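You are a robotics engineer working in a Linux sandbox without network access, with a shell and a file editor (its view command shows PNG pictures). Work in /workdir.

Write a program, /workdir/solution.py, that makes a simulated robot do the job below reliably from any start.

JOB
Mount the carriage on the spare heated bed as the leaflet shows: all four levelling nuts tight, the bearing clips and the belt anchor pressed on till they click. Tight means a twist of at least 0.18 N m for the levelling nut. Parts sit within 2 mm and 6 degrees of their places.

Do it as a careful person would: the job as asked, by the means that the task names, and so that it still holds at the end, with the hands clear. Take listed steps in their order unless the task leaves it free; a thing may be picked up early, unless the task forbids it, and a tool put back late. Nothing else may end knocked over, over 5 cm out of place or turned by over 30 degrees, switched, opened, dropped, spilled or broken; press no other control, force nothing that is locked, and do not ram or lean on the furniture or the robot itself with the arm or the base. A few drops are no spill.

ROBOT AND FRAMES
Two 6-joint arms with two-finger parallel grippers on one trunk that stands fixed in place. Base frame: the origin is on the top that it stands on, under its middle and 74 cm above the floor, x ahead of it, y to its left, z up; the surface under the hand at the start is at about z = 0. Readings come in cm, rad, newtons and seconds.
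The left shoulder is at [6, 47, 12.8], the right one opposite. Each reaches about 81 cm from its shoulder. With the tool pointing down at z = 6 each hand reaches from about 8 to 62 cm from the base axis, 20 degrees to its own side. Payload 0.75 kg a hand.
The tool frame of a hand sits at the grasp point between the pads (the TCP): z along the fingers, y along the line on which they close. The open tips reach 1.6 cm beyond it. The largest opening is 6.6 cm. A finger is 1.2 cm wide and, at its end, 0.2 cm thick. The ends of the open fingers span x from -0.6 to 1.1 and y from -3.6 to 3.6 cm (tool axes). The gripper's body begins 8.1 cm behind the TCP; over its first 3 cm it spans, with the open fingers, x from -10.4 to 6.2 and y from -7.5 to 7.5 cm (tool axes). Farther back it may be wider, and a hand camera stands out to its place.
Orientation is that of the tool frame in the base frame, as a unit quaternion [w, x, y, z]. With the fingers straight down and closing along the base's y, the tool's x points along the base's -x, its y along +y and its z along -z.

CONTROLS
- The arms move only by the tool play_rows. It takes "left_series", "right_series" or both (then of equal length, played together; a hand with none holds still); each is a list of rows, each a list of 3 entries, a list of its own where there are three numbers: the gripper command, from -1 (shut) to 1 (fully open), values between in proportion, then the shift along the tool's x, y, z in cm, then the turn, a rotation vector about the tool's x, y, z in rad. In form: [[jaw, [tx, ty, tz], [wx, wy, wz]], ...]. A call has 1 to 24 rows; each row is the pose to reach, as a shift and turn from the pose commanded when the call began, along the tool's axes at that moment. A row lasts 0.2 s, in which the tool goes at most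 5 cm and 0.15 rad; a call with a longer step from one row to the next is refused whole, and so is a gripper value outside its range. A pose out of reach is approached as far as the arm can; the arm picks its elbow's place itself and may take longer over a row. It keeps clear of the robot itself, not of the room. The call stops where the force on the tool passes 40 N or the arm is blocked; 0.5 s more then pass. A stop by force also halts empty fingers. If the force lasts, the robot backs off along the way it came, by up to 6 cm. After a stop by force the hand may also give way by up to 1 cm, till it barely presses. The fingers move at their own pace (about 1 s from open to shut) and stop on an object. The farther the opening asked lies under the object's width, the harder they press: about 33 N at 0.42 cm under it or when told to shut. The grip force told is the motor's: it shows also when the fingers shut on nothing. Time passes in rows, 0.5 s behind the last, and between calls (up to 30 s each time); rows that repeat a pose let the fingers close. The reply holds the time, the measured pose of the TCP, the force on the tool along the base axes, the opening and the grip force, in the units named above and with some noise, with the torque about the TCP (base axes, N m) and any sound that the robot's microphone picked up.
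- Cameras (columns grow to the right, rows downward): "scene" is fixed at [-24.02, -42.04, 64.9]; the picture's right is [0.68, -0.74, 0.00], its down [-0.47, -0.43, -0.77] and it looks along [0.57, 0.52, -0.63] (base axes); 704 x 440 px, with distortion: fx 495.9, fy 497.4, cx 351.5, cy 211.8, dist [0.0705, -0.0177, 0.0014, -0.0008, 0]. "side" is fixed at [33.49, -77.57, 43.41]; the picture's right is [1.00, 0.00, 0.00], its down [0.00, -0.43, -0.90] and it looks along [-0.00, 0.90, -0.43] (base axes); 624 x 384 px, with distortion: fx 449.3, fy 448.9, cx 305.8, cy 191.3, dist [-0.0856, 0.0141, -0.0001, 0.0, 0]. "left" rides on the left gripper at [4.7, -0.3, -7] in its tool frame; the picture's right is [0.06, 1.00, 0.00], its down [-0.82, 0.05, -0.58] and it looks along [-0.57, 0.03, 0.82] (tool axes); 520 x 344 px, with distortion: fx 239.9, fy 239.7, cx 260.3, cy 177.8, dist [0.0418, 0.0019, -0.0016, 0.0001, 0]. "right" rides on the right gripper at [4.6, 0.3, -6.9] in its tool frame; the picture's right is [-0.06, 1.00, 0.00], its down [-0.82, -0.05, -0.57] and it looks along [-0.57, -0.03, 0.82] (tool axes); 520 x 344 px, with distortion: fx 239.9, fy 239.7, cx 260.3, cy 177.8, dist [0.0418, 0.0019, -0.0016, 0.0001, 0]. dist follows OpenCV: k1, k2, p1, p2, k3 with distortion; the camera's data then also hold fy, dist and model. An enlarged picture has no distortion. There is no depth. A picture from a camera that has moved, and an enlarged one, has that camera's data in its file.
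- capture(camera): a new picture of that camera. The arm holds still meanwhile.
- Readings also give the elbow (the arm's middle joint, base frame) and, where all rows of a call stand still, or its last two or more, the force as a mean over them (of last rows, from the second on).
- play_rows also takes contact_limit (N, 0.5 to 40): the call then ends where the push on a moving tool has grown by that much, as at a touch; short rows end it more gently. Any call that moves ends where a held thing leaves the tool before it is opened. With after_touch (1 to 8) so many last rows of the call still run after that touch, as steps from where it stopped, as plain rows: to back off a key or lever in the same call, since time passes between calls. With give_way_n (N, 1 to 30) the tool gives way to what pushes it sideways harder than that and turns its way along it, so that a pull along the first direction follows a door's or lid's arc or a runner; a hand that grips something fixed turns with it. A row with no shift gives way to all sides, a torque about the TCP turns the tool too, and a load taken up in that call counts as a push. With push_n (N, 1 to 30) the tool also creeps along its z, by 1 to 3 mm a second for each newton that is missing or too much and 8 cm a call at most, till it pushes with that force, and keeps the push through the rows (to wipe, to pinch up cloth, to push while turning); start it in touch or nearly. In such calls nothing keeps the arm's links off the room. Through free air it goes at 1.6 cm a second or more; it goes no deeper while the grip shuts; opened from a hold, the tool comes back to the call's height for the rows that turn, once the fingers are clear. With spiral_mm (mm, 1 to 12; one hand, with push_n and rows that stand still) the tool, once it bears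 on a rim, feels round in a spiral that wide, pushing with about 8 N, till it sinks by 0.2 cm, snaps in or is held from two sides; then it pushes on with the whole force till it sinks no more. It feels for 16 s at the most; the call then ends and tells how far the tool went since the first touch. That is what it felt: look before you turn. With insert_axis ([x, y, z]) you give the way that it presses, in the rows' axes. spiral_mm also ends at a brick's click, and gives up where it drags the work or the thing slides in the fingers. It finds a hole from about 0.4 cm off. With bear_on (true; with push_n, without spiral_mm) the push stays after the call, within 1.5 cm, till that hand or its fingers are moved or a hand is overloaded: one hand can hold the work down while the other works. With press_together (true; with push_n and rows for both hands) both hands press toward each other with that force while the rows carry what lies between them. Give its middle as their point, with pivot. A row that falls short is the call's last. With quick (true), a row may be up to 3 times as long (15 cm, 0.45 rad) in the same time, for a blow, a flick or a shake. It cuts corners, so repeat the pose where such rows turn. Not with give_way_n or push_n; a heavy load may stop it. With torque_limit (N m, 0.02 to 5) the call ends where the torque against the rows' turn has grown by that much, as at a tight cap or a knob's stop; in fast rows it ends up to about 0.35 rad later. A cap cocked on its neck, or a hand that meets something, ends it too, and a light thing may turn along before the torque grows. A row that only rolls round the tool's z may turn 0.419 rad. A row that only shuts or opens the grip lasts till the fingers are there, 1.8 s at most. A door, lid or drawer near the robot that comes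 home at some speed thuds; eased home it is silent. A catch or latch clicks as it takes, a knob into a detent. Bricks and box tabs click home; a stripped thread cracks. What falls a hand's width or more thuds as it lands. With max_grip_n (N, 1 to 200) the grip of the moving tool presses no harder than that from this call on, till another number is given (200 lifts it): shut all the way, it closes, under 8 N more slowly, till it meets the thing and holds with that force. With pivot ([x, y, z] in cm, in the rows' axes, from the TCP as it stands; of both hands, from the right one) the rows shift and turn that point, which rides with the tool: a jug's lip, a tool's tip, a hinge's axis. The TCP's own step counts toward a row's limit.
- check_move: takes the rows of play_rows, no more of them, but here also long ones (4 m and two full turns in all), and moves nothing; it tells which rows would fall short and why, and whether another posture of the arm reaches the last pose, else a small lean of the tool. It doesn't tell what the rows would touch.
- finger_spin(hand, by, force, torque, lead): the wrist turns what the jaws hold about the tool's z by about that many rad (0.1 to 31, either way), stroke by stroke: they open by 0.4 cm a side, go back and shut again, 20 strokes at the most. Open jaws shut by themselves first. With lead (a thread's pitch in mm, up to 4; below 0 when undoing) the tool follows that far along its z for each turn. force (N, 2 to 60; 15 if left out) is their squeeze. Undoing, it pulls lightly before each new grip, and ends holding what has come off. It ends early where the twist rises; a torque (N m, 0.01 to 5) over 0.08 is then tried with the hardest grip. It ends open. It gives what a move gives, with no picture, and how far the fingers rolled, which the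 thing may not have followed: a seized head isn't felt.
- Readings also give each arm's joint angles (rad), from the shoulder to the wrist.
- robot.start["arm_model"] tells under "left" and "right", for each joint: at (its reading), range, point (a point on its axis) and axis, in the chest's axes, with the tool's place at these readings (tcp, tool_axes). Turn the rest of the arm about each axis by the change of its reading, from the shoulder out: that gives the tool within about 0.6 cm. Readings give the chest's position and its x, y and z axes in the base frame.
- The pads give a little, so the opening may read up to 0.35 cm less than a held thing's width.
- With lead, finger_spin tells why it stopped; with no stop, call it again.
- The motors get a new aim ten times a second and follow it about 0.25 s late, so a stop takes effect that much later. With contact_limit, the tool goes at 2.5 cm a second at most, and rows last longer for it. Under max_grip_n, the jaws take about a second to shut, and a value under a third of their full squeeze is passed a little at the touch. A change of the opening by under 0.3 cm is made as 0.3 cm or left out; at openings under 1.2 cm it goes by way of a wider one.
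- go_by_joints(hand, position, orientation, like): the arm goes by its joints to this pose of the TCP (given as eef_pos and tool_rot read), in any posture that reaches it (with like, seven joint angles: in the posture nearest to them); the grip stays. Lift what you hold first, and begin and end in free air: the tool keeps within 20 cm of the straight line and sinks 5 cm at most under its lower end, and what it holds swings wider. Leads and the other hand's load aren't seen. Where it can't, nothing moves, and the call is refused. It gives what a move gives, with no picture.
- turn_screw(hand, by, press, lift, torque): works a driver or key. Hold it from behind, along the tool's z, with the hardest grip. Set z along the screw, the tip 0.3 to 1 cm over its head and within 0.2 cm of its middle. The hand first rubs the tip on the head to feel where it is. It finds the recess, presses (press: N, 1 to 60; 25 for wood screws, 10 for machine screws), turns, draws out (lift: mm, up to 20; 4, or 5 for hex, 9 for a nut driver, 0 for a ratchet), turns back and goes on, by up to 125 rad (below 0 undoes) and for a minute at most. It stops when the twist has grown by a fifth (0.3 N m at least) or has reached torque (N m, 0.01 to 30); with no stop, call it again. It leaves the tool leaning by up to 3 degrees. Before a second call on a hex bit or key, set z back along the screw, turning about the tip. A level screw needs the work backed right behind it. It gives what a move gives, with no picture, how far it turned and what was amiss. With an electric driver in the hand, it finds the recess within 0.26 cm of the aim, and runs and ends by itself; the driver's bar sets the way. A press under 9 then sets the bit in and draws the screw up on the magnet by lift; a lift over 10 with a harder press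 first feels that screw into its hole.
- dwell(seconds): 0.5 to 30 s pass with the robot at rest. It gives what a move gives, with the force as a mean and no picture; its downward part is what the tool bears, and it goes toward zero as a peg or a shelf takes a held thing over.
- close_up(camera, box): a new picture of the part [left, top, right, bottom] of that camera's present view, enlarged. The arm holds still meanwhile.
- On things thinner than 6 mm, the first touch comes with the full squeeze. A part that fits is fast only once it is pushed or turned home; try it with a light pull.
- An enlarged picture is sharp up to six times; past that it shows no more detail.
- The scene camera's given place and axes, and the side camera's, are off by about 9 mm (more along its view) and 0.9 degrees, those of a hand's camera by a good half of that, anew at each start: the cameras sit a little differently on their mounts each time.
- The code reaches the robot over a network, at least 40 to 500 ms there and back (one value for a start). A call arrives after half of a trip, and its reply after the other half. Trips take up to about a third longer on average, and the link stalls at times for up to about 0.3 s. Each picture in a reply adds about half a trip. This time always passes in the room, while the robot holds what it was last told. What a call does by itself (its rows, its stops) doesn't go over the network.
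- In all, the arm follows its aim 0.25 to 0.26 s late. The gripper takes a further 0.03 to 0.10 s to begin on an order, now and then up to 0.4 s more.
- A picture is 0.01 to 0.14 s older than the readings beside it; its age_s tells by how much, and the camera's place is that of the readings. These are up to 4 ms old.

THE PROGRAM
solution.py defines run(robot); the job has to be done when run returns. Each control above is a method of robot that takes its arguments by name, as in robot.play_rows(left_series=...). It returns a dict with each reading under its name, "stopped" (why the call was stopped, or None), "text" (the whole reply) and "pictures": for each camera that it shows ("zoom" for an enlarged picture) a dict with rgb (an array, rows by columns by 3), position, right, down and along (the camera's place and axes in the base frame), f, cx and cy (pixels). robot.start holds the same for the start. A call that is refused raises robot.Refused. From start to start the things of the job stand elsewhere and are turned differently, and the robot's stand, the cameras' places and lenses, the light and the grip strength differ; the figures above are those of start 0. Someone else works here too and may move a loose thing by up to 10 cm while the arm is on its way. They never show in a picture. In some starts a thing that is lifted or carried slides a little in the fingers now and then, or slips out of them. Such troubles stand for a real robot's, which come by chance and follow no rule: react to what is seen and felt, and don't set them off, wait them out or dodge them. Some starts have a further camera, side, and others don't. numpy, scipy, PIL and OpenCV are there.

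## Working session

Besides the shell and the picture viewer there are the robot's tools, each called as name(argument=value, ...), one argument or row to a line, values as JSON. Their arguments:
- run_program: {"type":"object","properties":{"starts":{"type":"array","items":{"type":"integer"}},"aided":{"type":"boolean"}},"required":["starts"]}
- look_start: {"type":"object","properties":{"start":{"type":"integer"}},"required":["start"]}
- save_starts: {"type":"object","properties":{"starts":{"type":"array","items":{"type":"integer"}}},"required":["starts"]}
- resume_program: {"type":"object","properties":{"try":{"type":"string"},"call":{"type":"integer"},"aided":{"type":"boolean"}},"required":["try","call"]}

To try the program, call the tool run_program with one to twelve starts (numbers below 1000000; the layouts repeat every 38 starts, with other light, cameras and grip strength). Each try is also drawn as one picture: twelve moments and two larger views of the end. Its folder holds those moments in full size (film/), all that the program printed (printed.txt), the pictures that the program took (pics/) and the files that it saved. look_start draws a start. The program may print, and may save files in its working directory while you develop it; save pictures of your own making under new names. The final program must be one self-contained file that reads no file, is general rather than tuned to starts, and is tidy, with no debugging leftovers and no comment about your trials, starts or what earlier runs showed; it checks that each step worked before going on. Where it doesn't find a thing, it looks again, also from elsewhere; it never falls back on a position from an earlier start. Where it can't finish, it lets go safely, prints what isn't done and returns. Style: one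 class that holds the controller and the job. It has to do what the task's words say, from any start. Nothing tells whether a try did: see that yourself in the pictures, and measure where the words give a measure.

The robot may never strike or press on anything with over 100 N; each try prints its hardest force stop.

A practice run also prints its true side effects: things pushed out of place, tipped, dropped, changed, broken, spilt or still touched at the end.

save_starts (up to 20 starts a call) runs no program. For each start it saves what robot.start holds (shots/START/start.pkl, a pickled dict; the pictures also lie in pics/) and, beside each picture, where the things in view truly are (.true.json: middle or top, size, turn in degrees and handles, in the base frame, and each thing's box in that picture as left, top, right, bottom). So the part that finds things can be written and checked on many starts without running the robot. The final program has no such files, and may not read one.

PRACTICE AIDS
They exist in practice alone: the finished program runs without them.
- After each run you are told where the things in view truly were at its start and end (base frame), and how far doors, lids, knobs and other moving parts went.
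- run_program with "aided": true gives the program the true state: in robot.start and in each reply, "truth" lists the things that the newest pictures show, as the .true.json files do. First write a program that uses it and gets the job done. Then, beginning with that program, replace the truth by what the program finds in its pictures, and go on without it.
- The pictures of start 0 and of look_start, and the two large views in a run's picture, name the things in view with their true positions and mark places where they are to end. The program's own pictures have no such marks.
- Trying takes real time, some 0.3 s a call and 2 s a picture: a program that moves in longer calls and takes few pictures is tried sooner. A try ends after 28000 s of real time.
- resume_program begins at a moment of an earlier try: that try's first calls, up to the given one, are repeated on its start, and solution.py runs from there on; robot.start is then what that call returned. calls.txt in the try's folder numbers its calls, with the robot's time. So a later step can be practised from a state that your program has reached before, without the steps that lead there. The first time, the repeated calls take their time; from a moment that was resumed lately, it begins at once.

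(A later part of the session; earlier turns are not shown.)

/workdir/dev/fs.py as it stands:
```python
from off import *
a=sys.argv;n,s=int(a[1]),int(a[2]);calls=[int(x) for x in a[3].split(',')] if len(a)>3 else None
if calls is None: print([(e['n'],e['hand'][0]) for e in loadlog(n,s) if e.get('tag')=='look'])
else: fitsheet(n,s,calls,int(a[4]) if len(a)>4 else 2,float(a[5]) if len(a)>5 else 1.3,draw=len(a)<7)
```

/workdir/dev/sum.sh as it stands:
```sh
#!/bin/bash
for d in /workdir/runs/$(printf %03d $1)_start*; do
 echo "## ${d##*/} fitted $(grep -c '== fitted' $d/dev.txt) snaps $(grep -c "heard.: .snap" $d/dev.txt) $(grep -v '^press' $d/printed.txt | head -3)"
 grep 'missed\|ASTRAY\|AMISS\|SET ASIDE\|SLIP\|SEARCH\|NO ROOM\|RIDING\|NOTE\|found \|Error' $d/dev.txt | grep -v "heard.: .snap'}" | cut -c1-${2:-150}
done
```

run_program(
  starts=[153,141,200,201,202,204,205,206,207,208,209,210],
)

```text
start 153: the program ran to its end; ended at 2669 s after 1654 calls; force stops 0; side effects: none; picture: runs/047_start153/film.png
truly, at the start (base frame, cm): bed carriage middle [41.1, 37.9, 1.3], turned 92.0 degrees; silicone spacer middle [42.6, -1.7, 0.9], turned 0.0 degrees; linear bearing middle [37.9, -8.1, 0.7], turned -169.0 degrees; silicone spacer middle [39.9, -15.3, 0.9], turned -25.0 degrees; linear bearing middle [16.4, 11.4, 0.7], turned 78.0 degrees; silicone spacer middle [28.8, -2.1, 0.9], turned 156.0 degrees; linear bearing middle [6.7, -15.5, 0.7], turned -92.0 degrees; silicone spacer middle [33.6, -28.5, 0.9], turned -42.0 degrees; linear bearing middle [39.2, -20.4, 0.7], turned 164.0 degrees; levelling nut middle [8.2, -10.9, 0.5], turned 112.0 degrees; levelling nut middle [10.2, 11.6, 0.5], turned -96.0 degrees; levelling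 nut middle [22.1, -5.2, 0.5], turned 151.0 degrees; levelling nut middle [42.6, -7.4, 0.5], turned -177.0 degrees; bearing clip middle [52.6, -19.4, 1.0], turned -154.0 degrees; bearing clip middle [46.4, -0.8, 1.0], turned -75.0 degrees; bearing clip middle [27.2, -27.4, 1.0], turned 28.0 degrees
truly, at the end (base frame, cm): bed carriage middle [29.7, 13.1, 3.5], turned -90.0 degrees; silicone spacer middle [22.2, 23.0, 2.0], turned -23.0 degrees; linear bearing middle [26.3, 18.4, 4.0], turned -90.0 degrees; silicone spacer middle [37.2, 23.0, 2.0], turned -47.0 degrees; linear bearing middle [33.1, 7.9, 4.0], turned -91.0 degrees; silicone spacer middle [37.2, 3.0, 2.0], turned 175.0 degrees; linear bearing middle [33.1, 18.3, 4.0], turned -91.0 degrees; silicone spacer middle [22.2, 3.1, 2.0], turned -4.0 degrees; linear bearing middle [26.3, 8.0, 4.0], turned -90.0 degrees; levelling nut middle [22.2, 3.1, 3.8], turned 52.0 degrees; levelling nut middle [37.2, 23.1, 3.8], turned -157.0 degrees; levelling nut middle [22.2, 23.1, 3.8], turned 139.0 degrees; levelling nut middle [37.2, 3.1, 3.8], turned 168.0 degrees; bearing clip middle [26.3, 7.9, 4.3], turned -90.0 degrees; bearing clip middle [33.1, 18.3, 4.3], turned -90.0 degrees; bearing clip middle [26.3, 18.3, 4.3], turned 90.0 degrees
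press None stops None

start 141: the program ran to its end; ended at 2325 s after 1518 calls; force stops 0; side effects: none; picture: runs/047_start141/film.png
truly, at the start (base frame, cm): bed carriage middle [38.9, 36.0, 1.9], turned 86.0 degrees; silicone spacer middle [14.6, -22.4, 0.9], turned 178.0 degrees; linear bearing middle [19.8, 13.0, 0.7], turned 47.0 degrees; silicone spacer middle [57.5, -16.5, 0.9], turned -154.0 degrees; linear bearing middle [23.5, -26.9, 0.7], turned -87.0 degrees; silicone spacer middle [21.1, 3.6, 0.9], turned 142.0 degrees; linear bearing middle [41.2, -20.3, 0.7], turned -106.0 degrees; silicone spacer middle [42.7, -13.5, 0.9], turned 94.0 degrees; linear bearing middle [13.1, 3.4, 0.7], turned 2.0 degrees; levelling nut middle [12.3, 8.3, 0.5], turned -18.0 degrees; levelling nut middle [55.6, -11.5, 0.5], turned 127.0 degrees; levelling nut middle [30.9, -24.1, 0.5], turned 73.0 degrees; levelling nut middle [49.8, -7.1, 0.5], turned 85.0 degrees; bearing clip middle [20.2, -19.2, 1.0], turned -172.0 degrees; bearing clip middle [37.1, -32.4, 1.0], turned -30.0 degrees; bearing clip middle [58.8, -20.9, 1.0], turned 94.0 degrees
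truly, at the end (base frame, cm): bed carriage middle [34.7, 8.1, 3.5], turned 90.0 degrees; silicone spacer middle [27.3, -2.0, 2.0], turned 173.0 degrees; linear bearing middle [38.1, 2.9, 4.0], turned -90.0 degrees; silicone spacer middle [42.3, 18.1, 2.0], turned -143.0 degrees; linear bearing middle [38.1, 13.3, 4.0], turned -90.0 degrees; silicone spacer middle [42.2, -1.9, 2.0], turned 142.0 degrees; linear bearing middle [31.3, 2.9, 4.0], turned -91.0 degrees; silicone spacer middle [27.2, 18.1, 2.0], turned 158.0 degrees; linear bearing middle [31.3, 13.4, 4.0], turned -90.0 degrees; levelling nut middle [27.2, 18.1, 3.8], turned -24.0 degrees; levelling nut middle [42.2, 18.1, 3.8], turned 85.0 degrees; levelling nut middle [42.2, -1.9, 3.8], turned 73.0 degrees; levelling nut middle [27.2, -1.9, 3.8], turned 69.0 degrees; bearing clip middle [31.3, 2.9, 4.3], turned 90.0 degrees; bearing clip middle [31.3, 13.3, 4.3], turned 90.0 degrees; bearing clip middle [38.1, 13.3, 4.3], turned 90.0 degrees
press None stops None

start 200: the program ran to its end; ended at 2698 s after 1734 calls; force stops 0; side effects: none; picture: runs/047_start200/film.png
truly, at the start (base frame, cm): bed carriage middle [31.1, 37.5, 1.7], turned 34.0 degrees; silicone spacer middle [48.2, 16.1, 0.9], turned -92.0 degrees; linear bearing middle [37.3, 21.6, 0.7], turned 94.0 degrees; silicone spacer middle [43.5, -25.8, 0.9], turned 126.0 degrees; linear bearing middle [9.6, -22.1, 0.7], turned -96.0 degrees; silicone spacer middle [44.3, -21.4, 0.9], turned -95.0 degrees; linear bearing middle [48.5, -19.7, 0.7], turned 166.0 degrees; silicone spacer middle [18.6, 5.4, 0.9], turned 105.0 degrees; linear bearing middle [44.0, -6.8, 0.7], turned -132.0 degrees; levelling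 nut middle [23.8, -20.6, 0.5], turned 41.0 degrees; levelling nut middle [30.9, -30.3, 0.5], turned -51.0 degrees; levelling nut middle [32.0, -8.6, 0.5], turned -50.0 degrees; levelling nut middle [52.3, 1.4, 0.5], turned 78.0 degrees; bearing clip middle [48.9, -8.9, 1.0], turned -84.0 degrees; bearing clip middle [64.2, -25.3, 1.0], turned 69.0 degrees; bearing clip middle [21.7, -8.4, 1.0], turned -112.0 degrees
truly, at the end (base frame, cm): bed carriage middle [34.7, 8.1, 3.5], turned -90.0 degrees; silicone spacer middle [27.2, 18.1, 2.0], turned -114.0 degrees; linear bearing middle [31.3, 13.4, 4.0], turned 90.0 degrees; silicone spacer middle [42.2, 18.0, 2.0], turned 156.0 degrees; linear bearing middle [38.0, 2.9, 4.0], turned 90.0 degrees; silicone spacer middle [27.3, -2.0, 2.0], turned -52.0 degrees; linear bearing middle [31.3, 3.0, 4.0], turned -90.0 degrees; silicone spacer middle [42.2, -2.0, 2.0], turned 112.0 degrees; linear bearing middle [38.0, 13.4, 4.0], turned -90.0 degrees; levelling nut middle [42.2, 18.1, 3.8], turned 3.0 degrees; levelling nut middle [27.2, -1.9, 3.8], turned -49.0 degrees; levelling nut middle [42.2, -1.9, 3.8], turned -83.0 degrees; levelling nut middle [27.2, 18.1, 3.8], turned 35.0 degrees; bearing clip middle [38.1, 13.3, 4.3], turned -90.0 degrees; bearing clip middle [31.3, 13.3, 4.3], turned -90.0 degrees; bearing clip middle [31.3, 2.9, 4.3], turned -90.0 degrees
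press None stops None

start 201: the program ran to its end; ended at 2287 s after 1413 calls; force stops 0; side effects: none; picture: runs/047_start201/film.png
truly, at the start (base frame, cm): bed carriage middle [27.1, 41.3, 1.9], turned -15.0 degrees; silicone spacer middle [10.6, -15.0, 0.9], turned 44.0 degrees; linear bearing middle [47.7, -5.1, 0.7], turned -42.0 degrees; silicone spacer middle [17.0, 11.7, 0.9], turned -125.0 degrees; linear bearing middle [45.2, 16.8, 0.7], turned -16.0 degrees; silicone spacer middle [20.8, -8.4, 0.9], turned 23.0 degrees; linear bearing middle [11.9, 11.1, 0.7], turned 4.0 degrees; silicone spacer middle [15.9, -25.3, 0.9], turned -140.0 degrees; linear bearing middle [50.3, -18.7, 0.7], turned -97.0 degrees; levelling nut middle [45.9, 6.6, 0.5], turned -98.0 degrees; levelling nut middle [38.5, -12.4, 0.5], turned 77.0 degrees; levelling nut middle [15.3, 2.1, 0.5], turned 21.0 degrees; levelling nut middle [41.5, -2.7, 0.5], turned -2.0 degrees; bearing clip middle [53.1, -25.0, 1.0], turned -92.0 degrees; bearing clip middle [41.9, -18.6, 1.0], turned -19.0 degrees; bearing clip middle [24.1, -27.1, 1.0], turned 121.0 degrees
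truly, at the end (base frame, cm): bed carriage middle [29.7, 13.1, 3.5], turned -90.0 degrees; silicone spacer middle [22.3, 3.1, 2.0], turned 38.0 degrees; linear bearing middle [33.1, 18.4, 4.0], turned -90.0 degrees; silicone spacer middle [22.3, 23.0, 2.0], turned -128.0 degrees; linear bearing middle [26.3, 18.4, 4.0], turned 90.0 degrees; silicone spacer middle [37.3, 23.1, 2.0], turned -8.0 degrees; linear bearing middle [33.1, 7.9, 4.0], turned 91.0 degrees; silicone spacer middle [37.2, 3.0, 2.0], turned -128.0 degrees; linear bearing middle [26.3, 7.9, 4.0], turned -90.0 degrees; levelling nut middle [22.2, 23.1, 3.8], turned -124.0 degrees; levelling nut middle [22.2, 3.1, 3.8], turned 28.0 degrees; levelling nut middle [37.2, 3.1, 3.8], turned -163.0 degrees; levelling nut middle [37.2, 23.1, 3.8], turned -90.0 degrees; bearing clip middle [26.3, 18.3, 4.3], turned 90.0 degrees; bearing clip middle [33.1, 18.3, 4.3], turned -90.0 degrees; bearing clip middle [33.1, 7.9, 4.3], turned 90.0 degrees
press None stops None

start 202: the program ran to its end; ended at 2581 s after 1513 calls; force stops 0; side effects: none; picture: runs/047_start202/film.png
truly, at the start (base frame, cm): bed carriage middle [35.6, 48.4, 1.8], turned -72.0 degrees; silicone spacer middle [27.2, -22.8, 0.9], turned 72.0 degrees; linear bearing middle [41.8, 13.6, 0.7], turned 94.0 degrees; silicone spacer middle [19.4, -23.3, 0.9], turned -59.0 degrees; linear bearing middle [42.5, 3.3, 0.7], turned -31.0 degrees; silicone spacer middle [21.3, -0.5, 0.9], turned -42.0 degrees; linear bearing middle [23.1, -4.7, 0.7], turned -1.0 degrees; silicone spacer middle [42.8, -23.2, 0.9], turned -20.0 degrees; linear bearing middle [23.1, -16.9, 0.7], turned 153.0 degrees; levelling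 nut middle [40.7, -4.3, 0.5], turned 47.0 degrees; levelling nut middle [32.3, 2.4, 0.5], turned -179.0 degrees; levelling nut middle [11.5, -5.5, 0.5], turned 36.0 degrees; levelling nut middle [13.1, 16.4, 0.5], turned -153.0 degrees; bearing clip middle [4.5, -8.6, 1.0], turned 93.0 degrees; bearing clip middle [17.6, 7.1, 1.0], turned 166.0 degrees; bearing clip middle [53.1, -3.8, 1.0], turned -165.0 degrees
truly, at the end (base frame, cm): bed carriage middle [29.7, 18.1, 3.5], turned -90.0 degrees; silicone spacer middle [37.3, 28.1, 2.0], turned 37.0 degrees; linear bearing middle [33.1, 23.4, 4.0], turned 90.0 degrees; silicone spacer middle [22.2, 28.0, 2.0], turned 24.0 degrees; linear bearing middle [26.3, 23.4, 4.0], turned -90.0 degrees; silicone spacer middle [37.2, 8.0, 2.0], turned 140.0 degrees; linear bearing middle [33.1, 12.9, 4.0], turned 90.0 degrees; silicone spacer middle [22.2, 8.0, 2.0], turned 9.0 degrees; linear bearing middle [26.3, 13.0, 4.0], turned 90.0 degrees; levelling nut middle [37.2, 28.1, 3.8], turned -55.0 degrees; levelling nut middle [22.2, 28.1, 3.8], turned 158.0 degrees; levelling nut middle [22.2, 8.1, 3.8], turned -17.0 degrees; levelling nut middle [37.2, 8.1, 3.8], turned -3.0 degrees; bearing clip middle [26.3, 12.9, 4.3], turned -90.0 degrees; bearing clip middle [26.3, 23.3, 4.3], turned 90.0 degrees; bearing clip middle [33.1, 23.3, 4.3], turned 90.0 degrees
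press None stops None

start 204: the program ran to its end; ended at 1888 s after 855 calls; force stops 0; side effects: none; picture: runs/047_start204/film.png
truly, at the start (base frame, cm): bed carriage middle [32.1, 42.6, 1.7], turned -56.0 degrees; silicone spacer middle [17.2, -9.0, 0.9], turned 95.0 degrees; linear bearing middle [46.8, -8.7, 0.7], turned 173.0 degrees; silicone spacer middle [49.9, 2.7, 0.9], turned 10.0 degrees; linear bearing middle [38.7, -24.4, 1.0], turned -112.0 degrees; silicone spacer middle [11.3, -1.3, 0.9], turned -88.0 degrees; linear bearing middle [17.3, -13.5, 0.7], turned 39.0 degrees; silicone spacer middle [31.2, -19.3, 0.9], turned -125.0 degrees; linear bearing middle [42.7, -7.6, 0.7], turned 174.0 degrees; levelling nut middle [52.0, 15.6, 0.5], turned 85.0 degrees; levelling nut middle [51.4, 8.3, 0.5], turned 44.0 degrees; levelling nut middle [43.6, -19.8, 0.5], turned -105.0 degrees; levelling nut middle [28.4, -26.1, 0.5], turned 115.0 degrees; bearing clip middle [59.6, -26.5, 1.0], turned 20.0 degrees; bearing clip middle [17.7, -30.2, 1.0], turned 20.0 degrees; bearing clip middle [51.5, -10.6, 1.0], turned -68.0 degrees
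truly, at the end (base frame, cm): bed carriage middle [32.1, 42.6, 1.7], turned -56.0 degrees; silicone spacer middle [27.3, 18.0, 2.0], turned 99.0 degrees; linear bearing middle [46.8, -8.7, 0.7], turned 173.0 degrees; silicone spacer middle [42.9, 19.2, 1.8], turned -25.0 degrees; linear bearing middle [38.7, -24.4, 1.0], turned -112.0 degrees; silicone spacer middle [27.2, -2.1, 2.0], turned -21.0 degrees; linear bearing middle [17.3, -13.5, 0.7], turned 39.0 degrees; silicone spacer middle [42.2, -2.1, 2.0], turned -69.0 degrees; linear bearing middle [42.7, -7.6, 0.7], turned 174.0 degrees; levelling nut middle [52.0, 15.6, 0.5], turned 85.0 degrees; levelling nut middle [51.4, 8.3, 0.5], turned 44.0 degrees; levelling nut middle [43.6, -19.8, 0.5], turned -105.0 degrees; levelling nut middle [28.4, -26.1, 0.5], turned 115.0 degrees; bearing clip middle [59.6, -26.5, 1.0], turned 20.0 degrees; bearing clip middle [17.7, -30.2, 1.0], turned 20.0 degrees; bearing clip middle [51.5, -10.6, 1.0], turned -68.0 degrees
Not done: no spacer could be picked up. Still to be mounted: spacer, carriage, nut, nut, nut, nut, bearing, bearing, bearing, bearing, clip, clip, clip, clip, anchor.
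press None stops None

start 205: the program ran to its end; ended at 2480 s after 1592 calls; force stops 1, the hardest at 40 N; side effects: none; picture: runs/047_start205/film.png
truly, at the start (base frame, cm): bed carriage middle [41.7, 32.7, 1.8], turned -175.0 degrees; silicone spacer middle [41.4, -18.8, 0.9], turned -46.0 degrees; linear bearing middle [42.3, -24.4, 0.7], turned 51.0 degrees; silicone spacer middle [25.0, -11.5, 0.9], turned 174.0 degrees; linear bearing middle [21.3, -6.6, 0.7], turned -148.0 degrees; silicone spacer middle [21.7, 19.9, 0.9], turned 51.0 degrees; linear bearing middle [59.0, -17.2, 0.7], turned 50.0 degrees; silicone spacer middle [52.5, -25.8, 0.9], turned -66.0 degrees; linear bearing middle [28.4, -8.3, 0.7], turned -9.0 degrees; levelling nut middle [49.8, -7.4, 0.5], turned -45.0 degrees; levelling nut middle [51.9, -0.1, 0.5], turned -65.0 degrees; levelling nut middle [52.0, 8.5, 0.5], turned 110.0 degrees; levelling nut middle [43.8, -10.8, 0.5], turned 95.0 degrees; bearing clip middle [30.2, -29.7, 1.0], turned 57.0 degrees; bearing clip middle [22.3, -20.3, 1.0], turned 40.0 degrees; bearing clip middle [15.5, 15.6, 1.0], turned -160.0 degrees
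truly, at the end (base frame, cm): bed carriage middle [34.7, 8.1, 3.5], turned 90.0 degrees; silicone spacer middle [42.2, 18.1, 2.0], turned -50.0 degrees; linear bearing middle [31.2, 2.9, 4.0], turned 90.0 degrees; silicone spacer middle [27.2, -1.9, 2.0], turned 173.0 degrees; linear bearing middle [38.1, 2.9, 4.0], turned 90.0 degrees; silicone spacer middle [27.2, 18.1, 2.0], turned 52.0 degrees; linear bearing middle [38.1, 13.4, 4.0], turned -90.0 degrees; silicone spacer middle [42.2, -2.0, 2.0], turned -15.0 degrees; linear bearing middle [31.3, 13.4, 4.0], turned 90.0 degrees; levelling nut middle [27.2, -1.9, 3.8], turned -61.0 degrees; levelling nut middle [42.2, 18.1, 3.8], turned -163.0 degrees; levelling nut middle [27.2, 18.1, 3.8], turned 80.0 degrees; levelling nut middle [42.2, -1.9, 3.8], turned 100.0 degrees; bearing clip middle [31.3, 2.9, 4.3], turned -90.0 degrees; bearing clip middle [38.1, 13.3, 4.3], turned -90.0 degrees; bearing clip middle [38.1, 2.9, 4.3], turned 90.0 degrees
press None stops 1, the hardest at 40 N

start 206: the program ran to its end; ended at 2319 s after 1477 calls; force stops 0; side effects: none; picture: runs/047_start206/film.png
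truly, at the start (base frame, cm): bed carriage middle [29.4, 36.9, 1.6], turned -4.0 degrees; silicone spacer middle [49.2, 6.1, 0.9], turned 170.0 degrees; linear bearing middle [51.9, 10.7, 0.7], turned 96.0 degrees; silicone spacer middle [16.8, 12.5, 0.9], turned 142.0 degrees; linear bearing middle [19.8, -7.0, 0.7], turned -88.0 degrees; silicone spacer middle [21.6, 17.2, 0.9], turned 40.0 degrees; linear bearing middle [28.3, -14.6, 0.7], turned -75.0 degrees; silicone spacer middle [50.6, -31.4, 0.9], turned 91.0 degrees; linear bearing middle [50.8, -9.2, 0.7], turned 176.0 degrees; levelling nut middle [14.0, -27.5, 0.5], turned -6.0 degrees; levelling nut middle [51.7, 17.0, 0.5], turned 7.0 degrees; levelling nut middle [49.7, -18.2, 0.5], turned 123.0 degrees; levelling nut middle [43.6, -10.8, 0.5], turned 15.0 degrees; bearing clip middle [24.0, -31.3, 1.0], turned 40.0 degrees; bearing clip middle [12.5, -13.2, 1.0], turned 34.0 degrees; bearing clip middle [55.4, -19.8, 1.0], turned -32.0 degrees
truly, at the end (base frame, cm): bed carriage middle [34.7, 8.1, 3.5], turned -90.0 degrees; silicone spacer middle [42.3, 18.1, 2.0], turned 81.0 degrees; linear bearing middle [31.3, 13.3, 4.0], turned 90.0 degrees; silicone spacer middle [27.2, 18.0, 2.0], turned 150.0 degrees; linear bearing middle [38.1, 2.9, 4.0], turned 90.0 degrees; silicone spacer middle [27.2, -2.0, 2.0], turned 158.0 degrees; linear bearing middle [31.3, 2.9, 4.0], turned -90.0 degrees; silicone spacer middle [42.2, -2.0, 2.0], turned 143.0 degrees; linear bearing middle [38.1, 13.3, 4.0], turned -90.0 degrees; levelling nut middle [42.2, 18.0, 3.8], turned -51.0 degrees; levelling nut middle [27.2, 18.0, 3.8], turned -21.0 degrees; levelling nut middle [27.2, -2.0, 3.8], turned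 108.0 degrees; levelling nut middle [42.2, -2.0, 3.8], turned 3.0 degrees; bearing clip middle [31.3, 13.3, 4.3], turned -90.0 degrees; bearing clip middle [38.1, 2.9, 4.3], turned -90.0 degrees; bearing clip middle [31.3, 2.9, 4.3], turned 90.0 degrees
press None stops None

start 207: the program ran to its end; ended at 2259 s after 1423 calls; force stops 0; side effects: none; picture: runs/047_start207/film.png
truly, at the start (base frame, cm): bed carriage middle [30.5, 46.7, 1.8], turned -147.0 degrees; silicone spacer middle [49.4, -0.9, 0.9], turned -156.0 degrees; linear bearing middle [24.7, -26.6, 0.7], turned -130.0 degrees; silicone spacer middle [33.9, -2.9, 0.9], turned 115.0 degrees; linear bearing middle [46.0, 3.3, 0.7], turned 180.0 degrees; silicone spacer middle [11.2, -18.7, 0.9], turned 9.0 degrees; linear bearing middle [21.9, -21.3, 0.7], turned 165.0 degrees; silicone spacer middle [44.3, -12.6, 0.9], turned -113.0 degrees; linear bearing middle [53.4, -19.8, 0.7], turned 168.0 degrees; levelling nut middle [39.7, -3.1, 0.5], turned -79.0 degrees; levelling nut middle [22.5, -5.2, 0.5], turned -150.0 degrees; levelling nut middle [37.9, -15.4, 0.5], turned 1.0 degrees; levelling nut middle [44.4, 11.2, 0.5], turned -165.0 degrees; bearing clip middle [47.4, 21.9, 1.0], turned -15.0 degrees; bearing clip middle [59.0, -12.9, 1.0], turned 35.0 degrees; bearing clip middle [38.3, -10.5, 1.0], turned 134.0 degrees
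truly, at the end (base frame, cm): bed carriage middle [29.7, 13.1, 3.5], turned 90.0 degrees; silicone spacer middle [22.3, 23.1, 2.0], turned 6.0 degrees; linear bearing middle [26.3, 18.4, 4.0], turned -90.0 degrees; silicone spacer middle [37.2, 3.0, 2.0], turned 142.0 degrees; linear bearing middle [33.1, 7.9, 4.0], turned 90.0 degrees; silicone spacer middle [22.3, 3.0, 2.0], turned -7.0 degrees; linear bearing middle [33.1, 18.4, 4.0], turned -90.0 degrees; silicone spacer middle [37.3, 23.0, 2.0], turned -134.0 degrees; linear bearing middle [26.2, 7.9, 4.0], turned -90.0 degrees; levelling nut middle [37.3, 23.1, 3.8], turned -163.0 degrees; levelling nut middle [22.3, 3.1, 3.8], turned 165.0 degrees; levelling nut middle [37.3, 3.1, 3.8], turned -5.0 degrees; levelling nut middle [22.3, 23.1, 3.8], turned 145.0 degrees; bearing clip middle [26.3, 18.3, 4.3], turned 90.0 degrees; bearing clip middle [33.1, 18.3, 4.3], turned 90.0 degrees; bearing clip middle [26.3, 7.9, 4.3], turned -90.0 degrees
press None stops None

start 208: the program ran to its end; ended at 2340 s after 1554 calls; force stops 0; side effects: none; picture: runs/047_start208/film.png
truly, at the start (base frame, cm): bed carriage middle [30.1, 41.5, 1.8], turned -139.0 degrees; silicone spacer middle [14.0, 0.4, 0.9], turned 163.0 degrees; linear bearing middle [49.0, 14.3, 0.7], turned -92.0 degrees; silicone spacer middle [17.9, 0.7, 0.9], turned -2.0 degrees; linear bearing middle [22.5, -19.6, 0.7], turned 73.0 degrees; silicone spacer middle [22.9, -28.2, 0.9], turned -115.0 degrees; linear bearing middle [59.7, -13.0, 0.7], turned -78.0 degrees; silicone spacer middle [48.3, -29.7, 0.9], turned -87.0 degrees; linear bearing middle [30.0, -12.3, 0.7], turned -83.0 degrees; levelling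 nut middle [38.7, -7.7, 0.5], turned -90.0 degrees; levelling nut middle [45.0, -10.5, 0.5], turned 150.0 degrees; levelling nut middle [46.6, -19.7, 0.5], turned -140.0 degrees; levelling nut middle [52.0, 1.4, 0.5], turned -24.0 degrees; bearing clip middle [28.3, -22.4, 1.0], turned -43.0 degrees; bearing clip middle [53.6, -16.7, 1.0], turned -132.0 degrees; bearing clip middle [11.1, 7.1, 1.0], turned -146.0 degrees
truly, at the end (base frame, cm): bed carriage middle [34.8, 8.1, 3.5], turned 90.0 degrees; silicone spacer middle [27.2, -1.9, 2.0], turned 145.0 degrees; linear bearing middle [38.2, 2.9, 4.0], turned 90.0 degrees; silicone spacer middle [27.2, 18.1, 2.0], turned 5.0 degrees; linear bearing middle [31.3, 13.4, 4.0], turned 90.0 degrees; silicone spacer middle [42.2, -1.9, 2.0], turned -82.0 degrees; linear bearing middle [38.2, 13.4, 4.0], turned -90.0 degrees; silicone spacer middle [42.2, 18.0, 2.0], turned -92.0 degrees; linear bearing middle [31.3, 2.9, 4.0], turned -90.0 degrees; levelling nut middle [42.2, 18.1, 3.8], turned -151.0 degrees; levelling nut middle [27.2, -1.9, 3.8], turned 112.0 degrees; levelling nut middle [42.2, -1.9, 3.8], turned -151.0 degrees; levelling nut middle [27.2, 18.1, 3.8], turned -87.0 degrees; bearing clip middle [31.4, 13.3, 4.3], turned 90.0 degrees; bearing clip middle [38.2, 13.3, 4.3], turned -90.0 degrees; bearing clip middle [38.2, 2.9, 4.3], turned 90.0 degrees
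press None stops None

start 209: the program ran to its end; ended at 2721 s after 1572 calls; force stops 1, the hardest at 40 N; side effects: none; picture: runs/047_start209/film.png
truly, at the start (base frame, cm): bed carriage middle [39.7, 41.3, 1.8], turned 70.0 degrees; silicone spacer middle [7.3, -21.5, 0.9], turned -152.0 degrees; linear bearing middle [18.6, -13.9, 0.7], turned -106.0 degrees; silicone spacer middle [43.1, -25.3, 0.9], turned 154.0 degrees; linear bearing middle [53.4, -8.0, 0.7], turned -134.0 degrees; silicone spacer middle [30.4, -18.8, 0.9], turned 88.0 degrees; linear bearing middle [42.0, -29.2, 0.7], turned 77.0 degrees; silicone spacer middle [19.7, 13.9, 0.9], turned -145.0 degrees; linear bearing middle [48.3, 6.4, 0.7], turned -6.0 degrees; levelling nut middle [14.9, 3.9, 0.5], turned -150.0 degrees; levelling nut middle [29.6, -12.0, 0.5], turned 63.0 degrees; levelling nut middle [51.3, -13.8, 0.5], turned 143.0 degrees; levelling nut middle [50.7, 0.4, 0.5], turned -38.0 degrees; bearing clip middle [44.9, -17.9, 1.0], turned 102.0 degrees; bearing clip middle [21.5, 2.6, 1.0], turned 10.0 degrees; bearing clip middle [14.3, -28.0, 1.0], turned 146.0 degrees
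truly, at the end (base frame, cm): bed carriage middle [34.8, 8.1, 3.5], turned -90.0 degrees; silicone spacer middle [42.3, 18.0, 2.0], turned 128.0 degrees; linear bearing middle [38.1, 2.9, 4.0], turned 90.0 degrees; silicone spacer middle [42.3, -2.0, 2.0], turned -158.0 degrees; linear bearing middle [38.2, 13.2, 4.0], turned -90.0 degrees; silicone spacer middle [27.2, -2.0, 2.0], turned 100.0 degrees; linear bearing middle [31.3, 2.8, 4.0], turned 90.0 degrees; silicone spacer middle [27.3, 18.0, 2.0], turned -127.0 degrees; linear bearing middle [31.3, 13.3, 4.0], turned -90.0 degrees; levelling nut middle [42.2, -2.0, 3.8], turned -168.0 degrees; levelling nut middle [27.2, 18.0, 3.8], turned 43.0 degrees; levelling nut middle [42.2, 18.0, 3.8], turned 75.0 degrees; levelling nut middle [27.2, -2.0, 3.8], turned -53.0 degrees; bearing clip middle [31.4, 2.9, 4.3], turned 90.0 degrees; bearing clip middle [38.2, 2.9, 4.3], turned -90.0 degrees; bearing clip middle [31.4, 13.3, 4.3], turned -90.0 degrees
press None stops 1, the hardest at 40 N

start 210: the program ran to its end; ended at 2787 s after 1640 calls; force stops 0; side effects: none; picture: runs/047_start210/film.png
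truly, at the start (base frame, cm): bed carriage middle [26.9, 38.3, 1.7], turned -120.0 degrees; silicone spacer middle [18.2, -21.9, 0.9], turned -116.0 degrees; linear bearing middle [16.2, 2.8, 0.7], turned 64.0 degrees; silicone spacer middle [43.8, -24.3, 0.9], turned -161.0 degrees; linear bearing middle [51.9, 10.8, 0.7], turned -84.0 degrees; silicone spacer middle [17.8, -2.9, 0.9], turned -94.0 degrees; linear bearing middle [39.9, -7.3, 0.7], turned 102.0 degrees; silicone spacer middle [57.3, -21.3, 0.9], turned 112.0 degrees; linear bearing middle [24.4, -21.5, 0.7], turned -91.0 degrees; levelling nut middle [29.5, -22.6, 0.5], turned 95.0 degrees; levelling nut middle [46.1, -8.4, 0.5], turned 101.0 degrees; levelling nut middle [51.0, 4.7, 0.5], turned 8.0 degrees; levelling nut middle [48.2, -19.0, 0.5], turned -8.0 degrees; bearing clip middle [20.7, 12.1, 1.0], turned -127.0 degrees; bearing clip middle [52.5, -11.7, 1.0], turned 118.0 degrees; bearing clip middle [51.8, -31.1, 1.0], turned 145.0 degrees
truly, at the end (base frame, cm): bed carriage middle [34.7, 8.1, 3.5], turned 90.0 degrees; silicone spacer middle [27.2, -1.9, 2.0], turned -96.0 degrees; linear bearing middle [38.1, 2.9, 4.0], turned -90.0 degrees; linear bearing middle [31.3, 13.3, 4.0], turned -90.0 degrees; silicone spacer middle [42.2, -1.9, 2.0], turned -65.0 degrees; linear bearing middle [38.1, 13.3, 4.0], turned 90.0 degrees; linear bearing middle [31.3, 2.9, 4.0], turned -90.0 degrees; levelling nut middle [27.2, -1.9, 3.8], turned 81.0 degrees; levelling nut middle [27.2, 18.1, 3.8], turned -40.0 degrees; levelling nut middle [42.2, 18.1, 3.8], turned -38.0 degrees; bearing clip middle [38.1, 13.3, 4.3], turned 90.0 degrees; bearing clip middle [31.3, 2.9, 4.3], turned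 90.0 degrees; bearing clip middle [31.3, 13.3, 4.3], turned -90.0 degrees; bearing clip middle [38.1, 2.9, 4.3], turned 90.0 degrees; belt anchor middle [34.7, 8.1, 4.4], turned -90.0 degrees; red double gear middle [34.8, -48.0, 0.9], turned -90.0 degrees
press None stops None
```

```bash
cd /workdir; dev/sum.sh 47 150 | grep -v "SEARCH spacer" | head -70; awk -F'[][ ]' '$2>=70 && $2<=400' runs/047_start204/dev.txt | grep -v "trim\|feel" | cut -c1-170 | head -70
```

```text
## 047_start141 fitted 18 snaps 5 
[1421 2162s] SEARCH anchor
## 047_start153 fitted 18 snaps 5 
[169 290s] NOTE play_rows {'left hand out of reach, approached as far as the arm can': "row 7 (row 7: the arm would meet the robot's body; short by 2.
[362 576s] NOTE play_rows {'stopped': 'stopped in row 2 (right hand): the held thing left the tool; the commanded pose is now the measured one'}
## 047_start200 fitted 18 snaps 5 
[849 1299s] SEARCH nut
[878 1359s] SEARCH nut
[909 1429s] SEARCH nut
[936 1488s] SEARCH nut
[1526 2383s] SEARCH clip
## 047_start201 fitted 18 snaps 5 
## 047_start202 fitted 18 snaps 5 
[809 1419s] NOTE play_rows {'stopped': 'stopped in row 2 (left hand): the held thing left the tool; the commanded pose is now the measured one'}
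## 047_start204 fitted 3 snaps 0 Not done: no spacer could be picked up. Still to be mounted: spacer, carriage, nut, nut, nut, nut, bearing, bearing, bearing, bearing, clip, clip, clip, clip, anchor.
[318 550s] AMISS spacer
[325 563s] missed 1.06 1.5953721194640713
    raise RuntimeError(f"no {kind} could be picked up")
RuntimeError: no spacer could be picked up
## 047_start205 fitted 18 snaps 5 
[128 229s] NOTE play_rows {'stopped': 'stopped in row 2 (left hand): the force on the tool passed its limit at 40 N (the readings are from after the s
## 047_start206 fitted 18 snaps 5 
## 047_start207 fitted 18 snaps 5 
[316 512s] NOTE play_rows {'stopped': 'stopped in row 2 (right hand): the held thing left the tool; the commanded pose is now the measured one'}
## 047_start208 fitted 18 snaps 5 
[678 1029s] NOTE play_rows {'stopped': 'stopped in row 2 (right hand): the held thing left the tool; the commanded pose is now the measured one'}
[804 1227s] SEARCH nut
## 047_start209 fitted 18 snaps 5 
[288 514s] NOTE play_rows {'stopped': 'stopped in row 5 (left hand): the held thing left the tool; the commanded pose is now the measured one'}
[289 515s] SLIP the carriage has slipped out of the left hand
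[350 622s] NOTE play_rows {'stopped': 'stopped in row 2 (right hand): the held thing left the tool; the commanded pose is now the measured one'}
[556 978s] NOTE play_rows {'stopped': 'stopped in row 2 (left hand): the held thing left the tool; the commanded pose is now the measured one'}
[695 1237s] ASTRAY [-1.08  0.49 -0.29] 0.24850824393955068
## 047_start210 fitted 18 snaps 5 
[1464 2449s] SEARCH clip
[1493 2511s] SEARCH clip
[73 171s] [34.43  7.78  1.1 ] [('ca', 31.5, 42.2), ('sp', 49.0, 2.2), ('nu', 51.3, 15.1), ('nu', 50.6, 7.7), ('sp', 30.8, -19.5), ('sp', 16.8, -9.1), ('sp', 10.9, -1.2), 
[87 197s] picked spacer [ 30.84 -19.45   0.01] [0.36 0.01 2.23] 1.26 right (-10, 0) [0. 0. 0.] [-0.03 -0.04 -0.05]
[92 207s] held 0.72
[92 207s] gauge 0.78/76 [-0.02 -0.    0.    0.   -0.02 -0.11] [ 0.32 -0.02  2.27] [7.14 7.23]
[95 210s] held 0.72
[95 210s] gauge 0.84/84 [-0.08  0.03  0.   -0.01 -0.03 -0.02] [ 0.24 -0.02  2.43] [7.22 7.27]
[96 210s] held 0.42
[96 210s] gauge 0.84/90 [-0.05  0.06  0.   -0.01 -0.03 -0.01] [ 0.24 -0.02  2.43] [7.22 7.27]
[102 220s] stop 3.34 [0. 0.] [-0.54  0.17 -3.29]
[105 224s] held 0.76
[105 224s] gauge 0.84/81 [-0.04  0.02  0.   -0.02 -0.04 -0.12] [ 0.29 -0.03  2.36] [7.57 7.48]
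[106 224s] held 0.43
[106 224s] gauge 0.86/98 [-0.    0.03  0.   -0.02 -0.04 -0.09] [ 0.29 -0.03  2.36] [7.57 7.48]
[115 238s] stop 2.70 [0.02 0.  ] [-0.49  0.06 -2.65]
[120 245s] sight spacer 1.00/67 [-0.13  0.1   0.01 -0.05 -0.24 -0.29]
[120 245s] misfit spacer 1.00/101 [-0.04  0.06  0.06  0.   -0.02 -0.1 ]
[120 245s] == fitted spacer
[135 275s] picked spacer [16.95 -9.35  0.1 ] [ 0.28 -0.05  2.23] 1.26 left (-10, 0) [0. 0. 0.] [ 0.01  0.13 -0.07]
[140 285s] held 0.65
[140 285s] gauge 0.89/31 [-0.07 -0.04  0.   -0.   -0.   -0.05] [ 0.29 -0.01  2.25] [ 2.67 -9.06]
[143 288s] held 0.70
[143 288s] gauge 0.81/29 [-0.08 -0.03  0.    0.    0.01 -0.03] [0.29 0.02 2.26] [ 3.08 -9.54]
[144 288s] held 0.51
[144 288s] gauge 0.84/161 [-0.09 -0.05  0.    0.    0.01 -0.05] [0.3  0.01 2.24] [  3.42 -11.14]
[149 297s] stop 2.93 [0. 0.] [-0.34  0.04 -2.91]
[154 304s] sight spacer 0.91/67 [ 0.09 -0.02  0.04 -0.41  0.09 -0.05]
[154 304s] misfit spacer 0.83/10 [ 0.06  0.05  0.03 -0.4   0.12  0.08]
[154 304s] == fitted spacer
[172 338s] picked spacer [10.92 -1.36  0.06] [ 0.43 -0.02  2.17] 1.31 right (0, 0) [0. 0. 0.] [ 0.13  0.02 -0.03]
[177 348s] held 0.94
[177 348s] gauge 0.77/51 [ 0.15  0.12  0.01 -0.03 -0.04 -0.05] [0.3  0.01 2.11] [0.16 0.02]
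[180 352s] held 0.83
[180 352s] gauge 0.88/43 [ 0.12  0.1   0.01 -0.03 -0.04 -0.26] [ 0.3  -0.    2.09] [0.26 0.13]
[181 352s] held 0.57
[181 352s] gauge 0.88/138 [ 0.13  0.09  0.01 -0.03 -0.04 -0.24] [ 0.31 -0.    2.05] [-0.15  0.9 ]
[191 368s] stop 3.01 [0. 0.] [ 0.08 -0.05 -3.01]
[196 375s] sight spacer 1.00/71 [-0.05  0.12  0.05 -0.17 -0.11  0.18]
[196 375s] misfit spacer 0.00/0 [-0.05  0.12  0.05 -0.17 -0.11  0.18]
[196 375s] == fitted spacer
[212 406s] picked spacer [49.56  2.52  0.03] [ 0.55 -0.08  2.31] 1.25 left (-20, 0) [0. 0. 0.] [ 0.04  0.06 -0.02]
[218 417s] held 0.81
[218 417s] gauge 0.79/48 [-0.    0.03  0.   -0.01  0.02 -0.02] [0.54 0.02 2.35] [ 15.58 -14.4 ]
[221 421s] held 0.82
[221 421s] gauge 1.00/49 [-0.06  0.09 -0.   -0.01 -0.03 -0.02] [0.43 0.02 2.57] [ 15.7  -14.48]
[222 421s] held 0.62
[222 421s] gauge 0.98/133 [-0.07  0.1  -0.   -0.01 -0.03 -0.03] [0.41 0.02 2.56] [ 15.67 -14.41]
[226 427s] stop 3.39 [0. 0.] [-1.31  0.15 -3.12]
[229 430s] held 0.85
[229 430s] gauge 1.00/49 [-0.05  0.06 -0.   -0.01 -0.03 -0.  ] [0.41 0.02 2.58] [ 15.72 -14.41]
[230 430s] held 0.56
[230 430s] gauge 0.97/138 [-0.08  0.07 -0.   -0.01 -0.03 -0.02] [0.4  0.01 2.57] [ 15.6 -14.3]
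[233 436s] stop 3.37 [-0.02  0.  ] [-1.23  0.15 -3.13]
[236 439s] held 0.89
[236 439s] gauge 0.98/50 [-0.05  0.05 -0.   -0.01 -0.03 -0.03] [0.32 0.01 2.77] [ 15.66 -14.35]
[237 439s] held 0.59
[237 439s] gauge 0.97/140 [-0.08  0.06 -0.   -0.01 -0.03 -0.05] [0.3  0.02 2.74] [ 15.58 -14.19]
[247 455s] stop 3.22 [-0.04 -0.02] [-1.09  0.03 -3.03]
[250 458s] held 0.82
[250 458s] gauge 1.00/43 [-0.05  0.07 -0.   -0.01 -0.03 -0.05] [0.23 0.03 2.93] [ 15.61 -14.22]
[251 458s] held 0.60
[251 458s] gauge 0.96/126 [-0.07  0.07 -0.   -0.01 -0.03 -0.06] [0.22 0.03 2.87] [ 15.42 -14.07]
[259 471s] stop 3.12 [ 0.   -0.08] [-1.08 -0.09 -2.93]
[262 474s] held 0.80
[262 474s] gauge 0.95/40 [-0.04  0.1  -0.   -0.01 -0.03 -0.04] [0.26 0.03 2.86] [ 15.4  -14.05]
[263 474s] held 0.61
[263 474s] gauge 0.94/132 [-0.07  0.1  -0.   -0.01 -0.03 -0.05] [0.25 0.02 2.82] [ 15.14 -13.96]
[271 488s] stop 3.20 [ 0.04 -0.08] [-1.16 -0.07 -2.98]
[274 491s] held 0.79
[274 491s] gauge 1.00/42 [-0.06  0.06 -0.   -0.01 -0.03 -0.05] [0.28 0.03 2.81] [ 15.14 -13.95]
[275 491s] held 0.64
```

View /workdir/runs/047_start204/film.png

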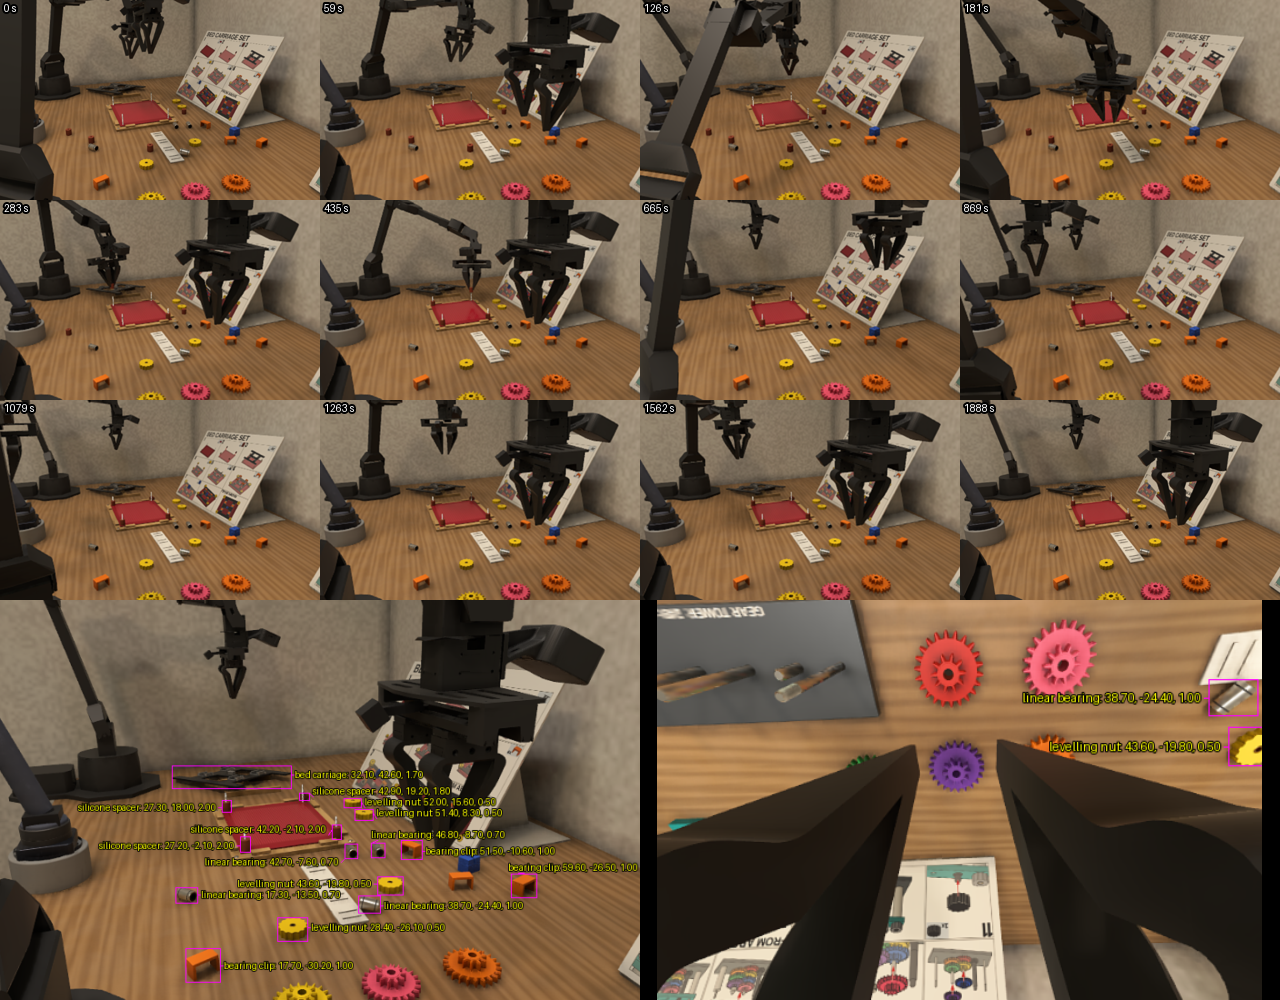

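```bash
cd /workdir; awk -F'[][ ]' '$2>=275 && $2<=345' runs/047_start204/dev.txt | grep -v "trim" | cut -c1-170 | head -70; cd dev; python fs.py 47 204 222,237,263,302,316,317 3 1.2 2>&1 | tail -3
```

```text
[275 491s] held 0.64
[275 491s] gauge 0.96/132 [-0.09  0.07 -0.   -0.01 -0.03 -0.06] [0.27 0.02 2.77] [ 14.98 -13.93]
[278 497s]   feel 0.26 0.00 [41.86 17.76] [-3.9, 2.7, -0.3]
[279 498s]   feel 0.26 0.24 [41.87 17.75] [-1.5, 0.9, 6.2]
[280 499s]   feel 0.25 0.48 [41.88 17.74] [-6.9, 4.9, 9.0]
[280 499s] stop 3.23 [-0.06  0.12] [-1.03  0.07 -3.05]
[283 502s] held 0.82
[283 502s] gauge 0.98/40 [-0.03  0.07 -0.   -0.01 -0.03 -0.03] [0.29 0.02 2.77] [ 15.01 -13.92]
[284 502s] held 0.64
[284 502s] gauge 0.97/151 [-0.06  0.08 -0.   -0.   -0.03 -0.05] [0.27 0.02 2.78] [ 14.89 -13.89]
[288 510s]   feel 0.38 0.11 [41.8 17.6] [-0.1, -0.4, 2.1]
[289 511s]   feel 0.27 0.25 [41.76 17.61] [-3.1, 2.9, 4.4]
[290 512s]   feel 0.27 0.51 [41.77 17.6 ] [-5.1, 3.7, 6.1]
[290 512s] stop 3.25 [ 0.1 -0.1] [-1.25  0.06 -3.  ]
[293 515s] held 0.79
[293 515s] gauge 1.00/41 [-0.09  0.06 -0.   -0.01 -0.02 -0.05] [0.29 0.02 2.78] [ 14.94 -13.94]
[294 515s] held 0.62
[294 515s] gauge 0.98/159 [-0.11  0.07 -0.   -0.01 -0.02 -0.07] [0.26 0.02 2.79] [ 14.83 -13.86]
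[297 521s]   feel 0.24 0.00 [41.91 17.88] [-3.7, 2.3, 2.7]
[298 522s]   feel 0.25 0.25 [41.91 17.88] [-4.1, 4.4, 4.0]
[299 524s]   feel 0.24 0.49 [41.92 17.87] [-3.0, 2.2, 7.1]
[299 524s] stop 3.22 [-0.1   0.14] [-0.88  0.01 -3.1 ]
[302 527s] held 0.82
[302 527s] gauge 1.00/40 [-0.08  0.1  -0.   -0.01 -0.02 -0.07] [0.18 0.01 2.99] [ 14.85 -13.88]
[303 527s] held 0.63
[303 527s] gauge 0.95/138 [-0.1   0.11 -0.   -0.01 -0.02 -0.08] [0.17 0.02 2.94] [ 14.63 -13.74]
[306 532s]   feel 0.13 0.06 [41.96 17.81] [-2.7, 1.3, 1.8]
[307 534s]   feel 0.12 0.23 [41.98 17.79] [-3.7, 2.1, 4.9]
[308 535s]   feel 0.11 0.39 [41.99 17.79] [-1.5, 1.2, 6.9]
[308 535s] stop 3.09 [0.   0.18] [-0.86  0.16 -2.97]
[313 542s] sight spacer 0.19/12 [-0.43 -0.03  0.1   0.26 -0.69 -0.24]
[315 545s] sight spacer 0.08/7 [-0.13  0.03  0.04 -0.14  0.08 -0.27]
[317 548s] sight spacer 0.20/7 [-0.05 -0.04 -0.   -0.18 -0.14 -0.04]
[318 550s] AMISS spacer
[323 560s]   feel -0.01 0.04 [42.14 18.28] [-3.0, 2.4, 0.7]
[325 563s] missed 1.06 1.5953721194640713
[340 600s] SEARCH spacer
```

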